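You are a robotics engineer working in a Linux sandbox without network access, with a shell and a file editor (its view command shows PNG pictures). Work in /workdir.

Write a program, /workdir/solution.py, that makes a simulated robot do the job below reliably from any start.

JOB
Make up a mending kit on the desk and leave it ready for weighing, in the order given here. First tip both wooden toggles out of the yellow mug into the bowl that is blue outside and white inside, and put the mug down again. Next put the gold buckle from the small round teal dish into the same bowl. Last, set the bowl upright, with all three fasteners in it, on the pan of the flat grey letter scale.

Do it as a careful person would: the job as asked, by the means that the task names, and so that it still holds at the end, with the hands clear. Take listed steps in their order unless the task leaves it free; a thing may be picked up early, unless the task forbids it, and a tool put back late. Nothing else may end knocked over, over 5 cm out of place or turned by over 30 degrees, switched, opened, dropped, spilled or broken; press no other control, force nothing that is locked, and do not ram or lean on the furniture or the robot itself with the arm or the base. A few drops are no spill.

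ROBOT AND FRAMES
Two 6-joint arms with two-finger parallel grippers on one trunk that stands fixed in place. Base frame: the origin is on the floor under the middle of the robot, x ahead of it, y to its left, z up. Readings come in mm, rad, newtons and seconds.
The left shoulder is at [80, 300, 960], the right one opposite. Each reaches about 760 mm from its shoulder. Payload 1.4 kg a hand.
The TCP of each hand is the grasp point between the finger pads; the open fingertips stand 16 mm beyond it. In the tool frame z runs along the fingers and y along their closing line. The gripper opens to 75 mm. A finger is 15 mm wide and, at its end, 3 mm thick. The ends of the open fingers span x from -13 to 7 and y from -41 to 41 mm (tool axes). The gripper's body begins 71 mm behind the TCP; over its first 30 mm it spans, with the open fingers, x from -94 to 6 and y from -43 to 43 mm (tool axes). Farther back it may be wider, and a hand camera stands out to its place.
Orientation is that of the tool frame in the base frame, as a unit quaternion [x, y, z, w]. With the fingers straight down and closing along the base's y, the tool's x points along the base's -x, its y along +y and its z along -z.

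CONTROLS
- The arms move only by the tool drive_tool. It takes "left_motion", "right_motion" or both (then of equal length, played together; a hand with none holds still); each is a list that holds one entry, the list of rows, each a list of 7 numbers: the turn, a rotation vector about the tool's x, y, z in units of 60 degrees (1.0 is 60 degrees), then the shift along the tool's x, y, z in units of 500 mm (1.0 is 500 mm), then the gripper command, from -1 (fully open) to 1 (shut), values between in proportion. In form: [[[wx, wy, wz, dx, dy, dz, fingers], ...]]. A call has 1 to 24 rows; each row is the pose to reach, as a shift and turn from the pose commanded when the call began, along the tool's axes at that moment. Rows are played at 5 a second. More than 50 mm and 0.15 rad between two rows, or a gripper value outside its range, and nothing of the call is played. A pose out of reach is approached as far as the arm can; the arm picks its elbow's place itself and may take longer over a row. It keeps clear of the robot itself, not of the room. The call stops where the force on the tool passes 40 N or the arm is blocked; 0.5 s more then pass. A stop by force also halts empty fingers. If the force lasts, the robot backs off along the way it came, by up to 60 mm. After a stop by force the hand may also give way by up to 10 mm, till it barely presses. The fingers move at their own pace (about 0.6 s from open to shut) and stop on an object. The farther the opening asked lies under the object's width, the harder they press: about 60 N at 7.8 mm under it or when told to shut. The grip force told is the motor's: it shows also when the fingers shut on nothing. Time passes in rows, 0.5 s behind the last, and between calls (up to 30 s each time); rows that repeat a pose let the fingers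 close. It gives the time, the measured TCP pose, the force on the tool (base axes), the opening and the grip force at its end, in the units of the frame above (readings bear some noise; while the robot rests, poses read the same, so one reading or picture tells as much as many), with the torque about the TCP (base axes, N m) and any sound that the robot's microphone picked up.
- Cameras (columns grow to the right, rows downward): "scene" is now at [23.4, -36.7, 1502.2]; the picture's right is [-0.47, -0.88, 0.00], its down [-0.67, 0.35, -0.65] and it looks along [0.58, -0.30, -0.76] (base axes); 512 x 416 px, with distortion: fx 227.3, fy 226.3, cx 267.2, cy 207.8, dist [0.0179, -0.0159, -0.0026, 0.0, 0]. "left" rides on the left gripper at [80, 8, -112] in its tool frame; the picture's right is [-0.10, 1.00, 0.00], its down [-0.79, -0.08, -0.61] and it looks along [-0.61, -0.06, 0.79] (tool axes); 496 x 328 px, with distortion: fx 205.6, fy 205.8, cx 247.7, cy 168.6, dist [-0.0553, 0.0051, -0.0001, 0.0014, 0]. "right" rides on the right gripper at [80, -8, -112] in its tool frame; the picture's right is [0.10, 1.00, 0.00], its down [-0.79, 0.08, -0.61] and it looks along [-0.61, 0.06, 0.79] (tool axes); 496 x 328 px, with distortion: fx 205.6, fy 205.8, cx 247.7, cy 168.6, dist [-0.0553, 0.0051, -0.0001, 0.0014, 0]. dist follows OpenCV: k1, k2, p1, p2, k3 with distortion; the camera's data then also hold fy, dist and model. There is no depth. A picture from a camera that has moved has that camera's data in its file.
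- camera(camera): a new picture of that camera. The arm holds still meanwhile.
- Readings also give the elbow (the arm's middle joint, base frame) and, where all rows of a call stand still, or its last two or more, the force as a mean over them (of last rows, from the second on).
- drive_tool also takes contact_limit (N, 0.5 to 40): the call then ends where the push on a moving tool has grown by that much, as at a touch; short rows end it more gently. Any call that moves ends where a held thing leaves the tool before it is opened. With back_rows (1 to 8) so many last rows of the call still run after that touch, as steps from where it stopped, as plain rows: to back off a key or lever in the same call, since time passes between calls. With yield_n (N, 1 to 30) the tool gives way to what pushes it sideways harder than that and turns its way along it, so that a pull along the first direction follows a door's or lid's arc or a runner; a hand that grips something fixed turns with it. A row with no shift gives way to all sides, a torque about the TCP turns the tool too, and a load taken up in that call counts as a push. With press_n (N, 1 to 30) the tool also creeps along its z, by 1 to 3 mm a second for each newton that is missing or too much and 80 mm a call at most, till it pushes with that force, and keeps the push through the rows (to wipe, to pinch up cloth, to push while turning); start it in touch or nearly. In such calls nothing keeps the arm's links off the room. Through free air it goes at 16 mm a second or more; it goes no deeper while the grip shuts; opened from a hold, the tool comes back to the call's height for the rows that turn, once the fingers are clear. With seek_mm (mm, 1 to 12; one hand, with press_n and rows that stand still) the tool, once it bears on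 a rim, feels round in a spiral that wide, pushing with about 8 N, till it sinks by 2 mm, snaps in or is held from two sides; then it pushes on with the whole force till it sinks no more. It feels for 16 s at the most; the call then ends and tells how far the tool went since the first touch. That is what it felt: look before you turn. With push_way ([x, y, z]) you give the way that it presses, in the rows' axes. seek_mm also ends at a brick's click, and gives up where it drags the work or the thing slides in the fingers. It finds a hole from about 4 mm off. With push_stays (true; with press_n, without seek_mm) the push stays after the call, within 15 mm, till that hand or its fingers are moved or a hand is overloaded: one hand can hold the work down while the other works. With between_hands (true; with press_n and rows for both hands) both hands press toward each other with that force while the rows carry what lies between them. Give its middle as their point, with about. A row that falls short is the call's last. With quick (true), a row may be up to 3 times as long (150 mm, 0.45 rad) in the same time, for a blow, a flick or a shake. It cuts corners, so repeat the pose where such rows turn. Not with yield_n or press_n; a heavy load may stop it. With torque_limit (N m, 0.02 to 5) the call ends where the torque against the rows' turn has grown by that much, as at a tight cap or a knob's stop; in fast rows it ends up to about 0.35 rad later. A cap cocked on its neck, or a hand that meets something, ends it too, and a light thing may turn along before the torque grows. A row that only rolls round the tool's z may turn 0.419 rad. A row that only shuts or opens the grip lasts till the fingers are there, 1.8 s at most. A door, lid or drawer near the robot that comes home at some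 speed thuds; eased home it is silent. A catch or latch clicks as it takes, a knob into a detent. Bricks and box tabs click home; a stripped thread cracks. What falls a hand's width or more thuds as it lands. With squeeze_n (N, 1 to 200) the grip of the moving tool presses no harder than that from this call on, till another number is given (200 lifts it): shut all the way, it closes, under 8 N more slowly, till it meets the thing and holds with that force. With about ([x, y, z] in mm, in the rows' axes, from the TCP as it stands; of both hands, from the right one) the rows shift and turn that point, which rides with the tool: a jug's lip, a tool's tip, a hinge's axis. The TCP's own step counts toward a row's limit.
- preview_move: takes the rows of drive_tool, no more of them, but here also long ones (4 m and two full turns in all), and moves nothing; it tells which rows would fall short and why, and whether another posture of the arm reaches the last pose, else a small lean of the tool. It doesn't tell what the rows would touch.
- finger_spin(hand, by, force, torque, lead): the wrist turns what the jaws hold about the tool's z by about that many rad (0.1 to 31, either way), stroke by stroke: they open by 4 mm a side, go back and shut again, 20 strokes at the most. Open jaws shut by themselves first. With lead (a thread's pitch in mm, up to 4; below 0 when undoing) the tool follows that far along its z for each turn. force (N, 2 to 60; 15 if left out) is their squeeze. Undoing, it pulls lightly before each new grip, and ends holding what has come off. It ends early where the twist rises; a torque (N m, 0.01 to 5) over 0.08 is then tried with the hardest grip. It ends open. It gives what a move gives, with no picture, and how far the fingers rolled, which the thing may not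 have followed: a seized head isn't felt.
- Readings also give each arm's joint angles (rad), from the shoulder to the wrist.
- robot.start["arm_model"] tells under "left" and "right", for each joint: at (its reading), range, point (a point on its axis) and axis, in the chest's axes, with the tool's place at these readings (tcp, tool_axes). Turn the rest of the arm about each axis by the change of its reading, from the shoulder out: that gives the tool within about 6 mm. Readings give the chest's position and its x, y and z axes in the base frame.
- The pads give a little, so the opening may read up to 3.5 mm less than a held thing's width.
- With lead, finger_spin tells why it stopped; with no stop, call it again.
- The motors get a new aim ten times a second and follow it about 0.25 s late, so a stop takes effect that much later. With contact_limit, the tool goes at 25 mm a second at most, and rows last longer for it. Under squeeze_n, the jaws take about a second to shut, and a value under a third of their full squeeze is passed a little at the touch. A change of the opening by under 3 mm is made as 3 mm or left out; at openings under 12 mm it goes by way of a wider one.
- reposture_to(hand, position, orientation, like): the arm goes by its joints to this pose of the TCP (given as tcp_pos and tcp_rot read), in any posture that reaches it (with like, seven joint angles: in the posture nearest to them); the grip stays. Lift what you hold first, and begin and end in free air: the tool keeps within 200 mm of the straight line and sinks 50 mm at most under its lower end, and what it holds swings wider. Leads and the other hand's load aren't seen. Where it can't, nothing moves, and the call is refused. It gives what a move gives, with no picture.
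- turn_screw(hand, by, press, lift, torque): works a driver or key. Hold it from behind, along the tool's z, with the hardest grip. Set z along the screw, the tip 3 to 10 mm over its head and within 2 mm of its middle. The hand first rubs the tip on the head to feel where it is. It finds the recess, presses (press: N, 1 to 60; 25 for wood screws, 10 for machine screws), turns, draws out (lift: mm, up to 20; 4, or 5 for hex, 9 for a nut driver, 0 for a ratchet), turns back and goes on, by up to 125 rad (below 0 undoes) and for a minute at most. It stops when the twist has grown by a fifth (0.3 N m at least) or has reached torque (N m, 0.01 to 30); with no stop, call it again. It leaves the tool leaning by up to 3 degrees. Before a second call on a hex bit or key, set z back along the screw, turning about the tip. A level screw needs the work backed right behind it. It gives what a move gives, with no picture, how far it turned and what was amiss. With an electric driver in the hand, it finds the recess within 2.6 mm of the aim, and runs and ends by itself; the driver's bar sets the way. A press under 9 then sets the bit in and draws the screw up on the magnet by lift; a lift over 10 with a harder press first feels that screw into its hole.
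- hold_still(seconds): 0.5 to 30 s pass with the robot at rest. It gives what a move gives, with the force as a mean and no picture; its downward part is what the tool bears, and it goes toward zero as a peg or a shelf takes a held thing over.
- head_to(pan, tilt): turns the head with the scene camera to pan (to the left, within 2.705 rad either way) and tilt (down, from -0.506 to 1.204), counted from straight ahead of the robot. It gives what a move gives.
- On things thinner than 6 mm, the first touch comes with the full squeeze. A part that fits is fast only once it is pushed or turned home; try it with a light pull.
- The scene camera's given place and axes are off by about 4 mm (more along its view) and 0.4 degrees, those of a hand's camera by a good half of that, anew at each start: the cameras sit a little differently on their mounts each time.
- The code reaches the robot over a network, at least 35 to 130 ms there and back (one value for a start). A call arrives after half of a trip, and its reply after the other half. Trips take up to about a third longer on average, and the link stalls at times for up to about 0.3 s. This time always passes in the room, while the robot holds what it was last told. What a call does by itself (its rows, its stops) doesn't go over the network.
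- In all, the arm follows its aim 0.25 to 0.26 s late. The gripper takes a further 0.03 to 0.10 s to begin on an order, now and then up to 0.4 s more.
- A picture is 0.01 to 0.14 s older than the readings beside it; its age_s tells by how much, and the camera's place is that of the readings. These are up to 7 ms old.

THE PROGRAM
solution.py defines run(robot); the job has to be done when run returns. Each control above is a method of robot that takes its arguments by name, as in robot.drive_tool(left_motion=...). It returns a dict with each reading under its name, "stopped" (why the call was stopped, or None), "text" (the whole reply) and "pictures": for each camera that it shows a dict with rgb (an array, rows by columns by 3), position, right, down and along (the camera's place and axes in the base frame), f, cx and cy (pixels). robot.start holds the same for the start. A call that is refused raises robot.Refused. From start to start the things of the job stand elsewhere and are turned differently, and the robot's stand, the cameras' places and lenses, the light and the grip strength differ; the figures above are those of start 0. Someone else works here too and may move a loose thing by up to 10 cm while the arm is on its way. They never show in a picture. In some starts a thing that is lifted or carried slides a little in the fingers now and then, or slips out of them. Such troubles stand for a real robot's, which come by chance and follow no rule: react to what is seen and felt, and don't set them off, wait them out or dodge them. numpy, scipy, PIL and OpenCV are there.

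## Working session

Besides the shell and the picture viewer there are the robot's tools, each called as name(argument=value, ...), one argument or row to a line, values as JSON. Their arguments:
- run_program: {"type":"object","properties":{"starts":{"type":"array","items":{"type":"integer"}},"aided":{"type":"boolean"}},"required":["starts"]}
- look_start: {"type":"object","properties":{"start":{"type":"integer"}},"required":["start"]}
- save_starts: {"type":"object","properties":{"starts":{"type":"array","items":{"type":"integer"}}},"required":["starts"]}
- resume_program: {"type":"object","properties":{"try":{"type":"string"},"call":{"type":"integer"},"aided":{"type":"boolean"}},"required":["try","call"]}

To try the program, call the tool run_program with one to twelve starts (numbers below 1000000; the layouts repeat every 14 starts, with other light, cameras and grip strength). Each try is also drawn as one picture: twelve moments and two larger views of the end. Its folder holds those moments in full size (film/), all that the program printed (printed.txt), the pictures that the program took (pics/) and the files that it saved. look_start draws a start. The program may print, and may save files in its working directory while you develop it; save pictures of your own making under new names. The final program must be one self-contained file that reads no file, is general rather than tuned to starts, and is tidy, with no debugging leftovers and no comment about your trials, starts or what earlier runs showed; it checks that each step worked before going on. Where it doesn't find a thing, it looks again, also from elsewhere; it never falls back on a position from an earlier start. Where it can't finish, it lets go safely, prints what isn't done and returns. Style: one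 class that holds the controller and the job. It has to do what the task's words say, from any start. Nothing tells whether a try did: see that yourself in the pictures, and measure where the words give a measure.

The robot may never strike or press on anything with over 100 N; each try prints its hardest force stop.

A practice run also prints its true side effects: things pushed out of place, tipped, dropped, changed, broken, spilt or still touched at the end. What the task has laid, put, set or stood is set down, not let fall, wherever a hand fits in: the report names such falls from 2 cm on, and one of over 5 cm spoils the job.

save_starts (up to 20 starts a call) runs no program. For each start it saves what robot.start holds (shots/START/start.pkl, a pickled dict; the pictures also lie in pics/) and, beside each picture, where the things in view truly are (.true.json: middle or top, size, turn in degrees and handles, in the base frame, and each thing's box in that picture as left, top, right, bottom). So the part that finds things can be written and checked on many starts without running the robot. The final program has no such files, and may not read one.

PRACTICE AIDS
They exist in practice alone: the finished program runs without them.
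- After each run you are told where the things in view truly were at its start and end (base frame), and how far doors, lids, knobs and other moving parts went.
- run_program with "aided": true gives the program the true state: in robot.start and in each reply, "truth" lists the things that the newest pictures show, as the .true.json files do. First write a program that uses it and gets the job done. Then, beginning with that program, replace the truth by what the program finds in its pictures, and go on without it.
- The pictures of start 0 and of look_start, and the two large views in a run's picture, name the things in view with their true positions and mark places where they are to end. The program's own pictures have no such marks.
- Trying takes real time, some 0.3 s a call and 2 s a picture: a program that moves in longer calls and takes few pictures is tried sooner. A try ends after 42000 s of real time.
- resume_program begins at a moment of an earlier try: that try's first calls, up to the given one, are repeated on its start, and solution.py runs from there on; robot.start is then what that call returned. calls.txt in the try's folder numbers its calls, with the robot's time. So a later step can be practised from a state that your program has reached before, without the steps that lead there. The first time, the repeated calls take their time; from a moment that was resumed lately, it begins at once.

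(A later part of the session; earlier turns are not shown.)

```bash
cd /workdir && cat src/c_see.py
```

```text
    # ------------------------------------------------------------------ seeing

    def camera_pose(self, view, estimate=None):
        error = (self.estimate if estimate is None else estimate)[SLOTS[view['name']]]
        if view['name'] == 'scene':
            return view['given'] @ nudged(error)
        return tool_at(view['name'], view['joints'] + error) @ view['mount']

    def pixels(self, view, points):
        return project(view, self.camera_pose(view), points)

    def take_view(self, name):
        """A new picture, with its colours and with the pixels that the robot leaves free."""
        view = dict(self.robot.camera(camera=name)['pictures'][name], name=name)
        view.update(colour_layers(view['rgb']))
        axes = np.stack([view['right'], view['down'], view['along']], 1)
        view['given'] = pose_from(Rotation.from_matrix(axes), view['position'])
        if name != 'scene':
            view['joints'] = self.read_joints(name)
            view['mount'] = np.linalg.solve(self.read_tool(name), view['given'])
        view['free'] = np.ones(view['light'].shape, np.float32)
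        for hand in HANDS:
            for part in self.robot_parts(hand, own=hand == name):
                if carried(np.linalg.inv(view['given']), part)[:, 2].min() > 5:
                    paint(view['free'], self.pixels(view, part), 0)
        view['open'] = view['free'].copy()
        for hand in HANDS:
            if self.held[hand]:
                self.cover(view, view['free'], self.held[hand][0], self.held_pose(hand))
        return view

    def robot_parts(self, hand, own):
        """Convex clouds of points round an arm's parts; only the gripper for its own camera."""
        *frames, tool = arm_frames(hand, self.joints(hand))
        inner, spare = self.width(hand) / 2, 2 if own else 8
        finger = np.array([(x, inner + y, z) for x, z, thick in
                           ((7 + spare, 16 + spare, 4), (-13 - spare, 16 + spare, 4),
                            (6 + spare, -52, 20), (6 + spare, -75, 20), (-94 - spare, -68, 20))
                           for y in (-spare, thick + spare)])
        body = np.stack(combinations((8, -96), (-48, 48), (-62, -101)), 1)
        parts = [carried(tool, part) for part in (finger, finger * (1, -1, 1), body)]
        if own:
            return parts
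        ball = np.vstack([ring(1, 0, 12), ring(0.7, 0.7, 8), ring(0.7, -0.7, 8), [(0, 0, 1)]])
        shoulder, elbow, wrist, swing = (frame[:3, 3] for frame in frames[1:5])
        palm, lens = carried(tool, np.array([(-44, 0, -100), HAND_CAMERA]))
        fore = carried(frames[2], np.array([(-60., 0, 0)]))[0]
        rods = ((shoulder, elbow, 55), (elbow, fore, 62), (fore, wrist, 45), (wrist, swing, 48),
                (swing, palm, 46), (palm, lens, 24))
        return parts + [np.vstack([a + radius * ball, b + radius * ball]) for a, b, radius in rods]

    def holder(self, name):
        return next((hand for hand, load in self.held.items() if load and load[0] == name), None)

    def held_pose(self, hand):
        return self.tool(hand) @ self.held[hand][1]

    def grasp(self, hand):
        """The tool's pose in the frame of the thing that it holds."""
        return np.linalg.inv(self.held[hand][1])

    def cover(self, view, mask, name, pose):
        """Strike from a mask what a thing hides."""
        points = outline(name)
        points = carried(pose, points + 0.1 * (points - points.mean(0)))
        paint(mask, self.pixels(view, points), 0)

    def from_above(self, view, layers, middle, height, half, step):
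        """Layers of a picture, resampled on a level square; and the places of its cells."""
        x, y = stencil(half, step)
        places = np.stack([middle[0] + x, middle[1] + y, np.full(x.shape, height)], -1)
        pixels = self.pixels(view, places)
        return [sample(layer, pixels) for layer in layers], places

    def search_area(self, name, everywhere):
        """Middle and radius of the area in which a thing is looked for."""
        if everywhere or name not in self.things:
            return np.array([450., 0.]), 620.
        return self.things[name][:2, 3], 150.

    def guesses(self, view, name, everywhere):
        """Places where a round thing may stand: where it was, and where its colours show."""
        radius, height = RIMS[name]
        known = [self.things[name][:3, 3]] if name in self.things else []
        yield from known
        inner = view[INNER_COLOURS[name]]
        outer = view['wood'] if name == 'dish' else 1 - inner
        middle, reach = self.search_area(name, everywhere)
        (inner, outer, yellow, free), places = self.from_above(
            view, (inner, outer, view['yellow'], view['free']), middle,
            (known[0][2] if known else DESK) + height, reach + 100, 4)
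        distance = np.hypot(*stencil(1.6 * radius, 4)) / radius
        score = (share(inner, free, (distance > 0.45) & (distance < 0.88))
                 * share(outer, free, (distance > 1.1) & (distance < 1.3)))
        if name == 'mug':
            score *= ramp(share(yellow, free, (distance > 1) & (distance < 1.6)), 0.01, 0.07)
        score[np.linalg.norm(places[..., :2] - middle, axis=-1) > reach] = 0
        for _ in range(4):
            place = places[peak(score)]
            if score.max() > 0.3 and elevation(view['given'][:3, 3] - place) > rad(22):
                yield place - (0, 0, height)
            score[np.linalg.norm(places - place, axis=-1) < radius] = 0

    def edges_beside(self, view, colour, pixels, reach):
        """For each pixel of a closed line round a colour, the edge beside it: its pixel, its
        normal, whether there is one, and whether one could have been seen."""
        along = np.roll(pixels, -1, 0) - np.roll(pixels, 1, 0)
        normals = along[:, ::-1] * (1, -1) / (np.linalg.norm(along, axis=1)[:, None] + 1e-9)
        normals *= np.sign(((pixels - pixels.mean(0)) * normals).sum())
        steps = np.arange(-reach - 2.5, reach + 2.6, 0.5)
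        lines = pixels[:, None] + steps[:, None] * normals[:, None]
        rgb, light, blue, inside, free = (sample(view[layer], lines)
                                          for layer in ('smooth', 'light', 'blue', colour, 'free'))
        slope = np.linalg.norm(rgb[:, 6:-4] - rgb[:, 4:-6], axis=2)
        free = np.minimum(free[:, :-10], free[:, 10:]) > 0.99
        goes_on = np.minimum(inside[:, 8:-2], inside[:, 10:])
        if colour in ('plain', 'navy'):
            strength = light if colour == 'plain' else 2 * blue - light
            goes_on *= ramp(strength[:, 10:] - strength[:, :-10], -0.6, -0.15)
        fitting = slope * free * inside[:, 1:-9] * (1 - goes_on)
        row, best = np.arange(len(pixels)), np.clip(fitting.argmax(1), 1, slope.shape[1] - 2)
        before, top, after = (slope[row, best + i] for i in (-1, 0, 1))
        between = (before - after) / np.minimum(2 * (before - 2 * top + after), -1e-6)
        edges = pixels + (steps[5:-5][best] + np.clip(between, -1, 1) / 2)[:, None] * normals
        found = (fitting[row, best] > 5) & (fitting.argmax(1) == best)
        return edges, normals, found, free[:, free.shape[1] // 2]

    def fit_lines(self, view, colours, expected, start, covariance, active):
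        """Adjust a Gaussian estimate till the closed lines that it expects lie on edges.

        expected maps the estimate to one array of pixels for each line. The estimate ends with
        one spare number for each line, by which it may appear too wide. Gives the new estimate,
        its covariance, and the share of each line that the picture bears out.
        """
        values, known = start.copy(), np.linalg.inv(covariance)
        nudges = np.eye(len(start))[active] * 1e-4
        size = expected(start).std(1).max()
        for reach in np.minimum((28, 16, 8, 4, 3), max(0.8 * size, 6)):
            edges, normals, found, visible = map(np.array, zip(*(
                self.edges_beside(view, colour, pixels, reach)
                for colour, pixels in zip(colours, expected(values)))))
            if found.sum() < 12:
                return start, covariance, np.zeros(len(colours))

            def misses(guess):
                return ((expected(guess) - edges) * normals).sum(-1) + guess[-len(colours):, None]

            for _ in range(3):
                miss = misses(values)[found]
                slopes = np.stack([misses(values + nudge)[found] - miss for nudge in nudges]) / 1e-4
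                weighted = slopes / (1 + (miss * 5 / reach) ** 2) / max(reach / 6, 1) ** 2
                information, pull = known.copy(), known @ (values - start)
                information[np.ix_(active, active)] += weighted @ slopes.T
                pull[active] += weighted @ miss
                values = values - np.linalg.solve(information, pull)
        hits = (found & (np.abs(misses(values)) < 1.2)).sum(1)
        likely = (values - start) @ known @ (values - start) < 70
        return values, np.linalg.inv(information), likely * hits / np.maximum(visible.sum(1), 34)

    def look(self, camera, everywhere=False):
        """Take a picture and bring the things' places and the camera's error up to date.
        The view's 'seen' names the things that it shows."""
        view = self.take_view(camera)
        if camera != 'scene':
            change = np.linalg.norm(view['joints'] - self.looked_from[camera])
            drift = OFFSET_SPREAD * (0.15 + 0.3 * min(change, 1))
            self.covariance[SLOTS[camera], SLOTS[camera]] += drift ** 2
            self.looked_from[camera] = view['joints']
        standing = [name for name in RIMS if not self.holder(name)]
        standing.sort(key=lambda name: np.linalg.norm(
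            self.estimate[SLOTS[name]] - view['given'][:2, 3]) / RIMS[name][0])
        view['seen'] = {name for name in standing if any(
            self.measure(view, name, guess) for guess in self.guesses(view, name, everywhere))}
        for name in self.things.keys() & standing:
            way = self.estimate[SLOTS[name]] - self.things[name][:2, 3]
            self.things[name] = shift(*way, 0) @ self.things[name]
        if camera == 'scene' and self.find_scale(view, everywhere):
            view['seen'].add('scale')
        if 'dish' in self.things and self.buckle_in_dish is not None:
            self.things['buckle'] = self.things['dish'] @ self.buckle_in_dish
        return view

    def shows(self, view, name):
        if name == 'buckle':
            return view['name'] != 'scene' and self.find_buckle(view)
        return name in view['seen']

    def hides(self, view, name):
        """Whether the robot and its load hide most of a thing's place."""
        around = carried(self.things[name], ring(*RIMS.get(name, (90., 0.))))
        return sample(view['free'], self.pixels(view, around)[None]).mean() < 0.55

    def measure(self, view, name, guess):
        """Fit a round thing near a guessed place. If the picture bears it out, take it into
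        the estimate, either as standing where it was or as having been moved."""
        lines = lines_of(name, self.camera_pose(view)[:3, 3] - guess)
        if not lines:
            return False
        size, points = len(self.estimate), np.array(list(lines.values()))
        fresh = size + np.arange(2)
        start = np.r_[self.estimate, guess[:2], np.zeros(len(lines))]
        covariance = np.diag(np.r_[np.zeros(size), 30., 30., [0.4] * len(lines)] ** 2)
        covariance[:size, :size] = self.covariance

        def expected(values):
            return project(view, self.camera_pose(view, values), points + (*values[fresh], guess[2]))

        active = np.r_[SLOTS[view['name']], size:len(start)]
        values, covariance, shown = self.fit_lines(view, lines, expected, start, covariance, active)
        gap = np.eye(len(values))[fresh] - np.eye(len(values))[SLOTS[name]]
        weight = np.linalg.inv(gap @ covariance @ gap.T + 2. * np.eye(2))
        nearby = name in self.things and np.linalg.norm(gap @ values) < 25
        unmoved = name in self.things and gap @ values @ weight @ gap @ values < 14
        if shown.max() < (0.55 if nearby and unmoved else 0.7):
            return False
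        place = shift(*values[fresh], guess[2])
        camera = np.linalg.solve(place, self.camera_pose(view, values))
        if name == 'bowl' and not (nearby or self.looks_like_bowl(view, camera)):
            return False
        if name == 'mug':
            matches = self.mug_matches(view, camera)
            view['mugness'] = matches.max()
            if matches.max() < (0.35 if nearby else 0.55):
                return False
            trust = 1. if 'plain' in lines else 0.1
            kept = 1 - trust * (0.3 if nearby else 1)
            self.handle_signs = trust * matches + kept * self.handle_signs
            place = place @ turn(2, YAWS[self.handle_signs.argmax()])
        if unmoved:
            gain = covariance @ gap.T @ weight
            values, covariance = values - gain @ gap @ values, covariance - gain @ gap @ covariance
        keep = np.arange(size)
        keep[SLOTS[name]] = fresh
        self.estimate = values[keep]
        self.covariance = (covariance + covariance.T)[np.ix_(keep, keep)] / 2
        self.things[name] = place
        return True

    def note_place(self, name, pose, doubt):
        """Record where a round thing should be now, give or take so many mm."""
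        slot = SLOTS[name]
        self.things[name] = shift(*pose[:3, 3]) @ turn(2, bearing_of(pose[:, 0]))
        self.estimate[slot] = pose[:2, 3]
        self.covariance[slot, :] = self.covariance[:, slot] = 0
        self.covariance[slot, slot] = doubt ** 2
        if name == 'mug':
            self.handle_signs = 0.3 / doubt * np.cos(YAWS - bearing_of(pose[:, 0]))

    def looks_like_bowl(self, view, camera):
        """Whether a rim, seen from a camera pose in its own frame, is darker or bluer just
        outside than inside."""
        toward = turn(2, bearing_of(camera[:, 3]) + rad(np.arange(-60, 61, 5)))
        near, far = (project(view, camera, carried(toward, np.array(points))) for points in (
            [(74., 0, 63), (72, 0, 57), (70, 0, 51)], [(-70., 0, 58), (-64, 0, 44)]))
        colours = [sample(view['smooth'], pixels)[sample(view['free'], pixels) > 0.99]
                   for pixels in (near, far)]
        if min(map(len, colours)) < 8:
            return False
        red, green, blue = np.log((np.median(colours[0], 0) + 6) / (np.median(colours[1], 0) + 6))
        view['bowlcol'] = blue - red, green
        return blue - red > 0.1 or green < -0.25

    def mug_matches(self, view, camera):
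        """For each of YAWS, the overlap of the picture's yellow with that of a mug so turned,
        seen from a camera pose in the unturned mug's frame."""
        around = project(view, camera, np.vstack([ring(90, -5), ring(90, 105)]))
        near, body, mouth = np.zeros((3, *view['yellow'].shape), np.float32)
        paint(near, around, 1)
        paint(body, project(view, camera, wall_line('mug', camera[:3, 3])), 1)
        paint(mouth, project(view, camera, ring(*RIMS['mug'])), float(camera[2, 3] > MUG_HEIGHT))
        left, top, width, height = cv2.boundingRect(near.astype(np.uint8))
        yellow, near, body, mouth = (image[top:top + height, left:left + width] for image in
                                     (view['yellow'], near * view['free'], body, mouth))
        bar = np.array([(x, y, z) for x, z in ((4, 0), (-4, 0), (0, 4), (0, -4)) for y in (-7, 7)])
        knots = np.insert(HANDLE, 1, 0, axis=1)[:, None] + bar
        pieces = np.concatenate([knots[1:], knots[:-1]], axis=1)
        matches = []
        for handle in project(view, camera, carried(turn(2, YAWS)[:, None], pieces)) - (left, top):
            shape = body.copy()
            for piece in handle:
                paint(shape, piece, 1)
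            shape *= (1 - mouth) * near
            both = (shape * yellow).sum()
            matches.append(both / (shape.sum() + (yellow * near).sum() - both + 1))
        return np.array(matches)

    def gauge(self, hand):
        """Measure how a held vessel sits in the fingers, if the hand's camera can tell."""
        name, in_tool = self.held[hand]
        if name not in WALLS:
            return
        view = self.take_view(hand)
        view['free'] = view['open']
        guesses = [shift(*-sunk * self.tool(hand)[2, :3]) @ in_tool for sunk in (0, 12, 24)]
        for _ in range(2):
            guesses, shown = zip(*(self.fit_in_tool(view, name, guess) for guess in guesses))
        if max(shown) > 0.5:
            self.held[hand] = name, guesses[np.argmax(shown)]

    def fit_in_tool(self, view, name, guess):
        lines = lines_of(name, np.linalg.solve(guess, view['mount'])[:3, 3])
        points = carried(guess, np.array(list(lines.values())))
        spread = np.r_[8., 3, 8, 0.1, 0.25, 0.1, [0.4] * len(lines)]

        def expected(values):
            return project(view, view['mount'], carried(nudged(values[:6]), points))

        values, _, shown = self.fit_lines(view, lines, expected, 0 * spread, np.diag(spread ** 2),
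                                          np.arange(len(spread)))
        return nudged(values[:6]) @ guess, shown.mean()

    def beside_vessels(self, view):
        """The pixels that the robot, the mug and the bowl leave free."""
        free = view['free'].copy()
        for name in ('mug', 'bowl'):
            if name in self.things and not self.holder(name):
                self.cover(view, free, name, self.things[name])
        return free

    def find_scale(self, view, everywhere):
        """Look for the grey slab on the wood. Its pose's x points away from its display."""
        free, known = self.beside_vessels(view), self.things.get('scale')
        (middle, reach), yaws = self.search_area('scale', everywhere), rad(np.arange(0, 180, 10))
        for step in (8., 3.):
            (grey, wood, seen), places = self.from_above(
                view, (view['plain'], view['wood'], free), middle, DESK + SCALE_HEIGHT * 0.7,
                reach + 160, step)
            scores = []
            for yaw in yaws:
                out = beyond(SCALE_SIZE, *stencil(170, step, yaw))
                score = (share(grey, seen, (out < 0) & (out > -22))
                         * share(wood, seen, (out > 4) & (out < 26)))
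                score[np.linalg.norm(places[..., :2] - middle[:2], axis=-1) > reach] = 0
                scores.append((score.max(), places[peak(score)], yaw))
            likeness, middle, yaw = max(scores, key=lambda entry: entry[0])
            reach, yaws = 20, yaw + rad(np.arange(-8, 9, 2))
        view['scale'] = likeness
        unmoved = known is not None and np.linalg.norm(known[:2, 3] - middle[:2]) < 20
        if likeness < (0.58 if unmoved else 0.7):
            return False
        scale = shift(*middle[:2], DESK + SCALE_HEIGHT) @ turn(2, yaw)
        evidence = [self.panel_contrast(view, free, scale @ turn(2, way)) for way in (0, np.pi)]
        if known is not None:
            evidence[int(known[:3, 0] @ scale[:3, 0] < 0)] += 0.08
        self.things['scale'] = scale @ turn(2, np.pi * np.argmax(evidence))
        return True

    def panel_contrast(self, view, free, scale):
        """How uneven the scale's top is where this pose would put its display and button."""
        x, y = np.mgrid[-97:-76:2, -64:34:2]
        pixels = self.pixels(view, carried(scale, np.stack([x, y, 0 * x], -1).astype(float)))
        light, seen = sample(view['light'], pixels), sample(free, pixels) > 0.99
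        if seen.mean() < 0.5:
            return 0.06
        return float(np.std(light[seen]))

    def find_buckle(self, view):
        """Look for the buckle in the dish and, failing that, round its last place."""
        last, dish = self.things['buckle'], self.things['dish']
        areas = [(dish[:3, 3] + (0, 0, DISH_FLOOR), 42)] * ('dish' in view['seen'])
        for middle, half in areas + [((*last[:2, 3], self.ground(last)), 150)]:
            pose = self.match_buckle(view, middle, half)
            if pose is not None:
                pose = self.things['buckle'] = pose @ turn(2, np.pi * (pose[:, 0] @ last[:, 0] < 0))
                in_dish = middle[2] == dish[2, 3] + DISH_FLOOR
                self.buckle_in_dish = np.linalg.solve(dish, pose) if in_dish else None
                return True
        return False

    def ground(self, pose):
        """The height of the desk or the scale under a pose."""
        over_scale = 'scale' in self.things and np.all(
            np.abs(np.linalg.solve(self.things['scale'], pose)[:2, 3]) < np.array(SCALE_SIZE) / 2)
        return DESK + SCALE_HEIGHT * over_scale

    def match_buckle(self, view, middle, half):
        """The pose of the gold frame lying level with a point, x along its length, or None."""
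        free, foot, yaws = self.beside_vessels(view), middle[2], rad(np.arange(0, 180, 9))
        for step in (1.3, 0.7):
            (gold, seen), places = self.from_above(
                view, (view['gold'], free), middle, foot + 3, half + 25, step)
            seen, scores = (seen > 0.99).astype(np.float32), []
            for yaw in yaws:
                along, across = stencil(25, step, yaw)
                out = beyond(BUCKLE_SIZE, along, across)
                bars, area = (out < 0) & ((out > -2.8) | (np.abs(along) < 1.3)), out < 5
                bars = cv2.GaussianBlur(bars.astype(np.float32), (0, 0), 1 / step)
                mean, square = (share(gold ** power, seen, area, 1e-3) for power in (1, 2))
                spread = np.sqrt(np.maximum(square - mean ** 2, 0) + 0.04 ** 2)
                score = (share(gold, seen, bars, 1e-3) - mean) / spread
                score *= share(seen, np.ones_like(seen), area) > 0.7
                score *= np.linalg.norm(places[..., :2] - middle[:2], axis=-1) < half
                scores.append((score.max() * bars[area].mean() / bars[area].std(),
                               places[peak(score)], yaw))
            likeness, middle, yaw = max(scores, key=lambda entry: entry[0])
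            half, yaws = 4, yaw + rad(np.arange(-8, 9, 2))
        view['buckle'] = likeness
        return shift(*middle[:2], foot) @ turn(2, yaw) if likeness > 0.5 else None

    def bowl_contents(self, view):
        """How many toggles show in the bowl, and whether the buckle does, by their colours."""
        bowl, (radius, height) = self.things['bowl'], RIMS['bowl']
        inside = np.zeros_like(view['free'])
        paint(inside, self.pixels(view, carried(bowl, ring(radius - 5, height))), 1)
        (red, blue, inside), places = self.from_above(
            view, (view['red'], view['blue'], inside * view['free']), bowl[:2, 3],
            bowl[2, 3] + BOWL_FLOOR + 8, 60, 1)
        inside = (inside > 0.99) & (np.linalg.norm(places[..., :2] - bowl[:2, 3], axis=-1) < 60)
        if not inside.any():
            return 0, False
        red, blue = (layer[inside] - np.median(layer[inside]) for layer in (red, blue))
        golden = (-blue - 1.2 * red > 0.09) & (blue < -0.18)
        brown = (red > max(0.55 * red.max(), 0.12)) & ~golden
        view['areas'] = int(brown.sum()), int(golden.sum())
        return round(brown.sum() / TOGGLE_AREA), golden.sum() > 0.2 * BUCKLE_AREA
```

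```bash
cd /workdir && cat src/d_plan.py
```

```text
    # ------------------------------------------------------------------ room to move

    def margin(self, hand, joints, load):
        """How far true joint angles, and the commands for them, stay within the limits."""
        read = joints - self.offsets(hand)
        both = np.stack([read, read - self.sag(hand, read, load)])
        room = np.minimum(both - JOINT_LOW, JOINT_HIGH - both) * (1, 1, 0.4, 1, 1, 1)
        return room.min(axis=(0, -1))

    def distance(self, points, names):
        """How far points are from the robot's body and from the things named."""
        gaps = [corner_distance(points[..., 0] - PLATE_FRONT, points[..., 2] - PLATE_TOP)]
        gaps += [corner_distance(np.linalg.norm(points[..., :2] - base[:2], axis=-1) - BASE_RADIUS,
                                 points[..., 2] - BASE_TOP) for base in ARM_BASE.values()]
        if 'desk' in names:
            gaps.append(points[..., 2] - DESK - 5)
        for name in names & self.things.keys():
            x, y, z = np.moveaxis(carried(np.linalg.inv(self.things[name]), points), -1, 0)
            if name == 'scale':
                gaps.append(corner_distance(beyond(SCALE_SIZE, x, y), z))
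            if name == 'mug':
                gaps.append(corner_distance(np.maximum(np.abs(x - 56) - 20, np.abs(y) - 8), z - 84))
            if name in RIMS:
                gaps.append(corner_distance(np.hypot(x, y) - RIMS[name][0] - 1, z - RIMS[name][1]))
        return np.min(gaps, axis=0)

    def clearance(self, hand, joints, load, touching=()):
        """The least gap round an arm and its load. The things named may be touched by the
        load, and by fingers that hold no vessel."""
        *frames, tool = arm_frames(hand, joints)
        elbow, wrist = frames[2][..., None, :3, 3], frames[3][..., None, :3, 3]
        opening = 20 if load else WORK_OPENING if touching else FULL_OPENING
        finger = FINGER_BALLS + (0, opening / 2, 0, 0)
        balls, ends = HAND_BALLS, np.vstack([finger, finger * (1, -1, 1, 1)])
        names = {'desk', 'scale', *RIMS}
        if load:
            names.discard(load[0])
            if load[0] in WALLS:
                balls, ends = np.vstack([balls, ends]), ends[:0]
            ends = np.vstack([ends, np.insert(carried(load[1], outline(load[0])), 3, 0, axis=1)])
        body = np.concatenate([carried(tool, balls[:, :3]), wrist, (elbow + wrist) / 2], -2)
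        radii, sizes, ends = np.r_[balls[:, 3], 42, 45], ends[:, 3], carried(tool, ends[:, :3])
        *frames, tool = arm_frames(other_than(hand), self.resting(other_than(hand)))
        others = np.vstack([carried(tool, np.array([(0, 0, -20), (-44, 0, -110), HAND_CAMERA])),
                            frames[3][:3, 3], frames[2][:3, 3]])
        apart = np.linalg.norm(body[..., None, :] - others, axis=-1) - (65, 90, 45, 70, 80)
        return np.min([(self.distance(body, names) - radii).min(-1),
                       (body[..., 2] - DESK - LITTER - radii).min(-1),
                       (self.distance(ends, names - set(touching)) - sizes).min(-1),
                       (apart.min(-1) - radii).min(-1)], axis=0)

    def strain(self, hand, tools, load=None, touching=()):
        """A cost for each row of tool poses: nought with room to spare, or up to IMPOSSIBLE."""
        joints = joints_for(hand, tools)
        margin = self.margin(hand, joints, load).min(1)
        gap = np.zeros_like(margin)
        gap[margin > 0] = self.clearance(hand, joints[margin > 0], load, touching).min(1)
        return 3 * ramp(margin, rad(9), 0) ** 2 + 3 * ramp(gap, 25, 0) ** 2 + IMPOSSIBLE * (gap < 2)

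    def route(self, hand, goal, land=True):
        """True joint angles from here to a tool pose, lifted just over what lies between."""
        load, start = self.held[hand], self.aimed_tool(hand)
        ends = joints_for(hand, np.array([start, goal]))
        count = int(max(np.linalg.norm(goal[:3, 3] - start[:3, 3]) / (18 if load else 28),
                        np.abs(ends[1] - ends[0]).max() / 0.09)) + 2
        tools = tool_at(hand, np.linspace(*ends, count))
        tools[:, 2, 3] = np.linspace(start[2, 3], goal[2, 3], count)
        if load and load[0] == 'bowl':
            level = Rotation.from_rotvec(np.cross((tools @ load[1])[:, :3, 2], (0, 0, 1)))
            tools[1:-1, :3, :3] = (level.as_matrix() @ tools[:, :3, :3])[1:-1]
        lifts = np.arange(0, 141, 5.)
        joints = np.clip(joints_for(hand, shift(0, 0, lifts[:, None]) @ tools),
                         JOINT_LOW + self.offsets(hand), JOINT_HIGH + self.offsets(hand))
        needed = np.minimum(self.clearance(hand, joints, load), 18).argmax(0)
        apart = np.abs(np.arange(count) - np.arange(count)[:, None])
        levels = (needed - 4 * np.maximum(apart - 1, 0)).max(1)
        return np.vstack([joints[levels[0]:0:-3, 0][::-1], joints[levels, np.arange(count)],
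                          *([joints[levels[-1]:0:-3, -1], ends[1]] if land else [])])

    # ------------------------------------------------------------------ plans
    # A plan is a cost and a row of tool poses: the first in free air, the last at the work.

    def plan_view(self, hand, point, slope, side):
        """The camera looks down on a point at some slope, from some angle beside the arm."""
        aside, lean, steep, reach = combinations(
            rad(np.arange(-60, 61, 15)), rad(np.arange(0, 51, 10)), rad(np.arange(30, 71, 8)),
            (170., 210., 260., 320.))
        tools = (shift(*point) @ turn(2, bearing_of(point - ARM_BASE[hand]) + aside)
                 @ turn(1, steep) @ shift(-reach, 0, 0) @ turn(1, -steep)
                 @ fingers_down(0, lean) @ shift(*-HAND_CAMERA))[:, None]
        return cheapest(self.strain(hand, tools) + ((rad(68) - steep - lean) / rad(12)) ** 2
                        + ((steep - slope) / rad(15)) ** 2 + ((aside - side) / rad(35)) ** 2
                        + ((reach - 200) / 100) ** 2, tools)

    def plan_mug(self, hand):
        """A grasp by the handle, or else by the rim, from which the mug can be tipped out."""
        spot, side, lean = combinations(rad(np.arange(60, 301, 15)), (-1, 1), rad([45, 54]))
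        grasps = np.vstack([shift(66, 0, 61) @ fingers_down(np.pi, rad([46, 52])),
                            turn(2, spot) @ shift(37.5, 0, 80) @ fingers_down(side * np.pi / 2, lean)])
        tools = way_in(self.things['mug'] @ grasps)
        cost = self.strain(hand, tools, None, ['mug']) + 0.3 * twist(hand, tools)
        cost[2:] += 3
        total = np.full(len(cost), IMPOSSIBLE)
        for i in np.argsort(cost)[:12]:
            if cost[i] < total.min():
                total[i] = cost[i] + self.plan_tipping(hand, grasps[i])[0]
        return cheapest(total, tools)

    def plan_tipping(self, hand, grasp):
        """Tipping the mug over the bowl, toward whichever bearing the wrist allows."""
        bearing, lip, rise = combinations(rad(np.arange(0, 360, 10)), rad(np.arange(-30, 31, 15)),
                                          np.arange(0, 69, 17.))
        lip = wrapped(lip + bearing_of(grasp[:, 2]))
        ways = np.array([bearing, lip, rise])[..., None]
        tools = tipping_poses(self.things['bowl'], *ways) @ grasp
        load = 'mug', np.linalg.inv(grasp)
        joints = joints_for(hand, tools[:, ::3])
        standing = joints_for(hand, self.things['mug'] @ grasp)
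        halfway = tool_at(hand, (joints[:, 0] + standing) / 2) @ load[1]
        return cheapest(self.strain(hand, tools[:, ::3], load, ['bowl']) + rise / 25
                        + 0.3 * np.linalg.norm(joints[:, 0] - standing, axis=1)
                        + 0.3 * (np.diff(joints, axis=1) ** 2).sum((1, 2))
                        + IMPOSSIBLE * (halfway[:, 2, 2] < np.cos(TILTS[0]))
                        + IMPOSSIBLE * (np.abs(lip) < rad(60)), tools)

    def plan_buckle(self, hand):
        """A pinch of the buckle, best by its long sides, the fingertips on what it lies on.
        The farther the hand leans back here, the more upright it can carry the buckle."""
        quarter, lean, x, y = combinations(np.arange(4), rad(np.arange(-20, 36, 5)), (0, -4, 4),
                                           (0, -3, 3))
        tips = self.things['buckle'] @ turn(2, quarter * np.pi / 2) @ shift(x, y, 0)
        tools = way_in(tips @ shift(0, 0, 5 * np.abs(np.sin(lean))) @ fingers_down(0, lean)
                       @ shift(3 - 5 * ramp(lean, 0, rad(20)), 0, -FINGER_TIP))
        cost = (0.3 * twist(hand, tools) + 0.7 * (quarter % 2) + 3 * (lean + rad(20)) ** 2
                + np.hypot(x, y) / 10 + self.plan_laying(hand)[0])
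        under = ['desk', 'scale']
        if self.buckle_in_dish is not None:
            under.append('dish')
            along, across = np.abs(np.linalg.solve(tips, self.things['dish'][None])[:, :2, 3]).T
            half = np.where(quarter % 2, *BUCKLE_SIZE) / 2 + PINCH_ROOM + 3
            cost += np.maximum(np.hypot(along + 10, across + half) + 4 - DISH_FLOOR_RADIUS, 0) / 2
        return cheapest(cost + self.strain(hand, tools, None, under), tools)

    def plan_upending(self, hand):
        """The pinched buckle is turned on end, low and near its place, so that its weight
        pulls it along the fingertips and not off them."""
        here, bowl = self.held_pose(hand)[:3, 3], self.things['bowl'][:3, 3]
        aside, lean, rise, part = combinations(rad(np.arange(-90, 91, 15)), rad([35, 45, 55, 65]),
                                               (20., 35., 50., 70.), (0, 0.15, 0.3))
        spots = here + (bowl - here) * (1, 1, 0) * part[:, None]
        tools = (shift(0, 0, rise) @ shift(*spots.T)
                 @ fingers_down(bearing_of(spots - ARM_BASE[hand]) + aside, lean)
                 @ shift(0, 0, -FINGER_TIP))[:, None]
        effort = np.abs(joints_for(hand, tools[:, 0]) - self.joints(hand)).max(1)
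        return cheapest(self.strain(hand, tools, self.held[hand]) + effort + 4 * np.cos(lean)
                        + rise / 50 + part + 0.2 * twist(hand, tools), tools)

    def plan_laying(self, hand):
        """From beside the bowl, the buckle goes over the rim on end and down to the floor."""
        bowl = self.things['bowl'][:3, 3]
        aside, first, last, height, side = (choice[:, None] for choice in combinations(
            rad(np.arange(-90, 91, 15)), rad([42, 52, 62, 72]), rad([28, 38, 48]), (104., 120.),
            rad([-60, -30, 0, 30, 60])))
        heights = np.array([0, 0, 0.5, 1]) * (BOWL_FLOOR + 15 - height) + height
        tools = (shift(*bowl) @ turn(2, bearing_of(bowl - ARM_BASE[hand]) + aside)
                 @ shift(np.array([0, -10, 8, 12]), 0, heights)
                 @ fingers_down(0, np.array([0, 0, 0.5, 1]) * (last - first) + first)
                 @ shift(0, 0, -FINGER_TIP))
        beside = bearing_of(self.things['buckle'][:3, 3] - bowl) + side[:, 0]
        tools[:, 0] = shift(105 * np.cos(beside), 105 * np.sin(beside), 0) @ tools[:, 0]
        liking = 4 * np.cos(first) + 3 * np.cos(last) + 0.3 * aside ** 2 + height / 50 + side ** 2
        return cheapest(self.strain(hand, tools, None, ['bowl', 'desk']) + liking[:, 0], tools)

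    def plan_bowl(self, hand):
        """A grasp of the bowl's wall from which the bowl can be stood on the pan."""
        plans = []
        for side, lean in zip(*combinations((-1, 1), rad([0, 15, 30, 45, 53]))):
            grasp = bowl_grasp(side, lean)
            tools = way_in(self.things['bowl'] @ turn(2, rad(np.arange(0, 360, 7.5))) @ grasp)
            cost, tools = cheapest(self.strain(hand, tools, None, ['bowl'])
                                   + 0.3 * twist(hand, tools) + 2 * lean ** 2, tools)
            plans.append((cost + self.plan_weighing(hand, grasp, tools[-1])[0], tools))
        return cheapest(*zip(*plans))

    def plan_weighing(self, hand, grasp, start):
        """The bowl comes down on the pan's middle, or a little nearer if that is beyond reach."""
        pan = self.pan()
        yaw, short = combinations(rad(np.arange(0, 360, 7.5)), np.arange(0, 31, 6.))
        tools = way_down(shift(*pan) @ turn(2, bearing_of(ARM_BASE[hand] - pan)) @ shift(short, 0, 0)
                         @ turn(2, yaw) @ grasp, 22)
        effort = np.linalg.norm(joints_for(hand, tools[:, 0]) - joints_for(hand, start), axis=1)
        return cheapest(self.strain(hand, tools, ('bowl', np.linalg.inv(grasp)), ['scale', 'desk'])
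                        + 0.5 * effort + (short / 13) ** 2, tools)

    def plan_return(self, hand):
        """A held thing goes back to where it stood; a little beside that, or not quite level,
        if room is lacking."""
        name, in_tool = self.held[hand]
        x, y, cant = combinations(*[np.arange(-30, 31, 10.)] * 2, rad(np.arange(-20, 21, 5)))
        tools = shift(x, y, 0) @ self.things[name] @ np.linalg.inv(in_tool) @ turn(1, cant)
        lowest = carried(tools @ in_tool, outline(name))[..., 2].min(1)
        tools = way_down(shift(0, 0, self.things[name][2, 3] - lowest) @ tools, 25)
        under = ['desk', 'scale'] + ['dish'] * (name == 'buckle')
        cost = self.strain(hand, tools, self.held[hand], under)
        return cheapest(np.minimum(cost, 10) + np.hypot(x, y) / 12 + (cant / rad(10)) ** 2, tools)

    def pan(self):
        return (self.things['scale'] @ shift(PAN_SHIFT, 0, 0))[:3, 3]
```

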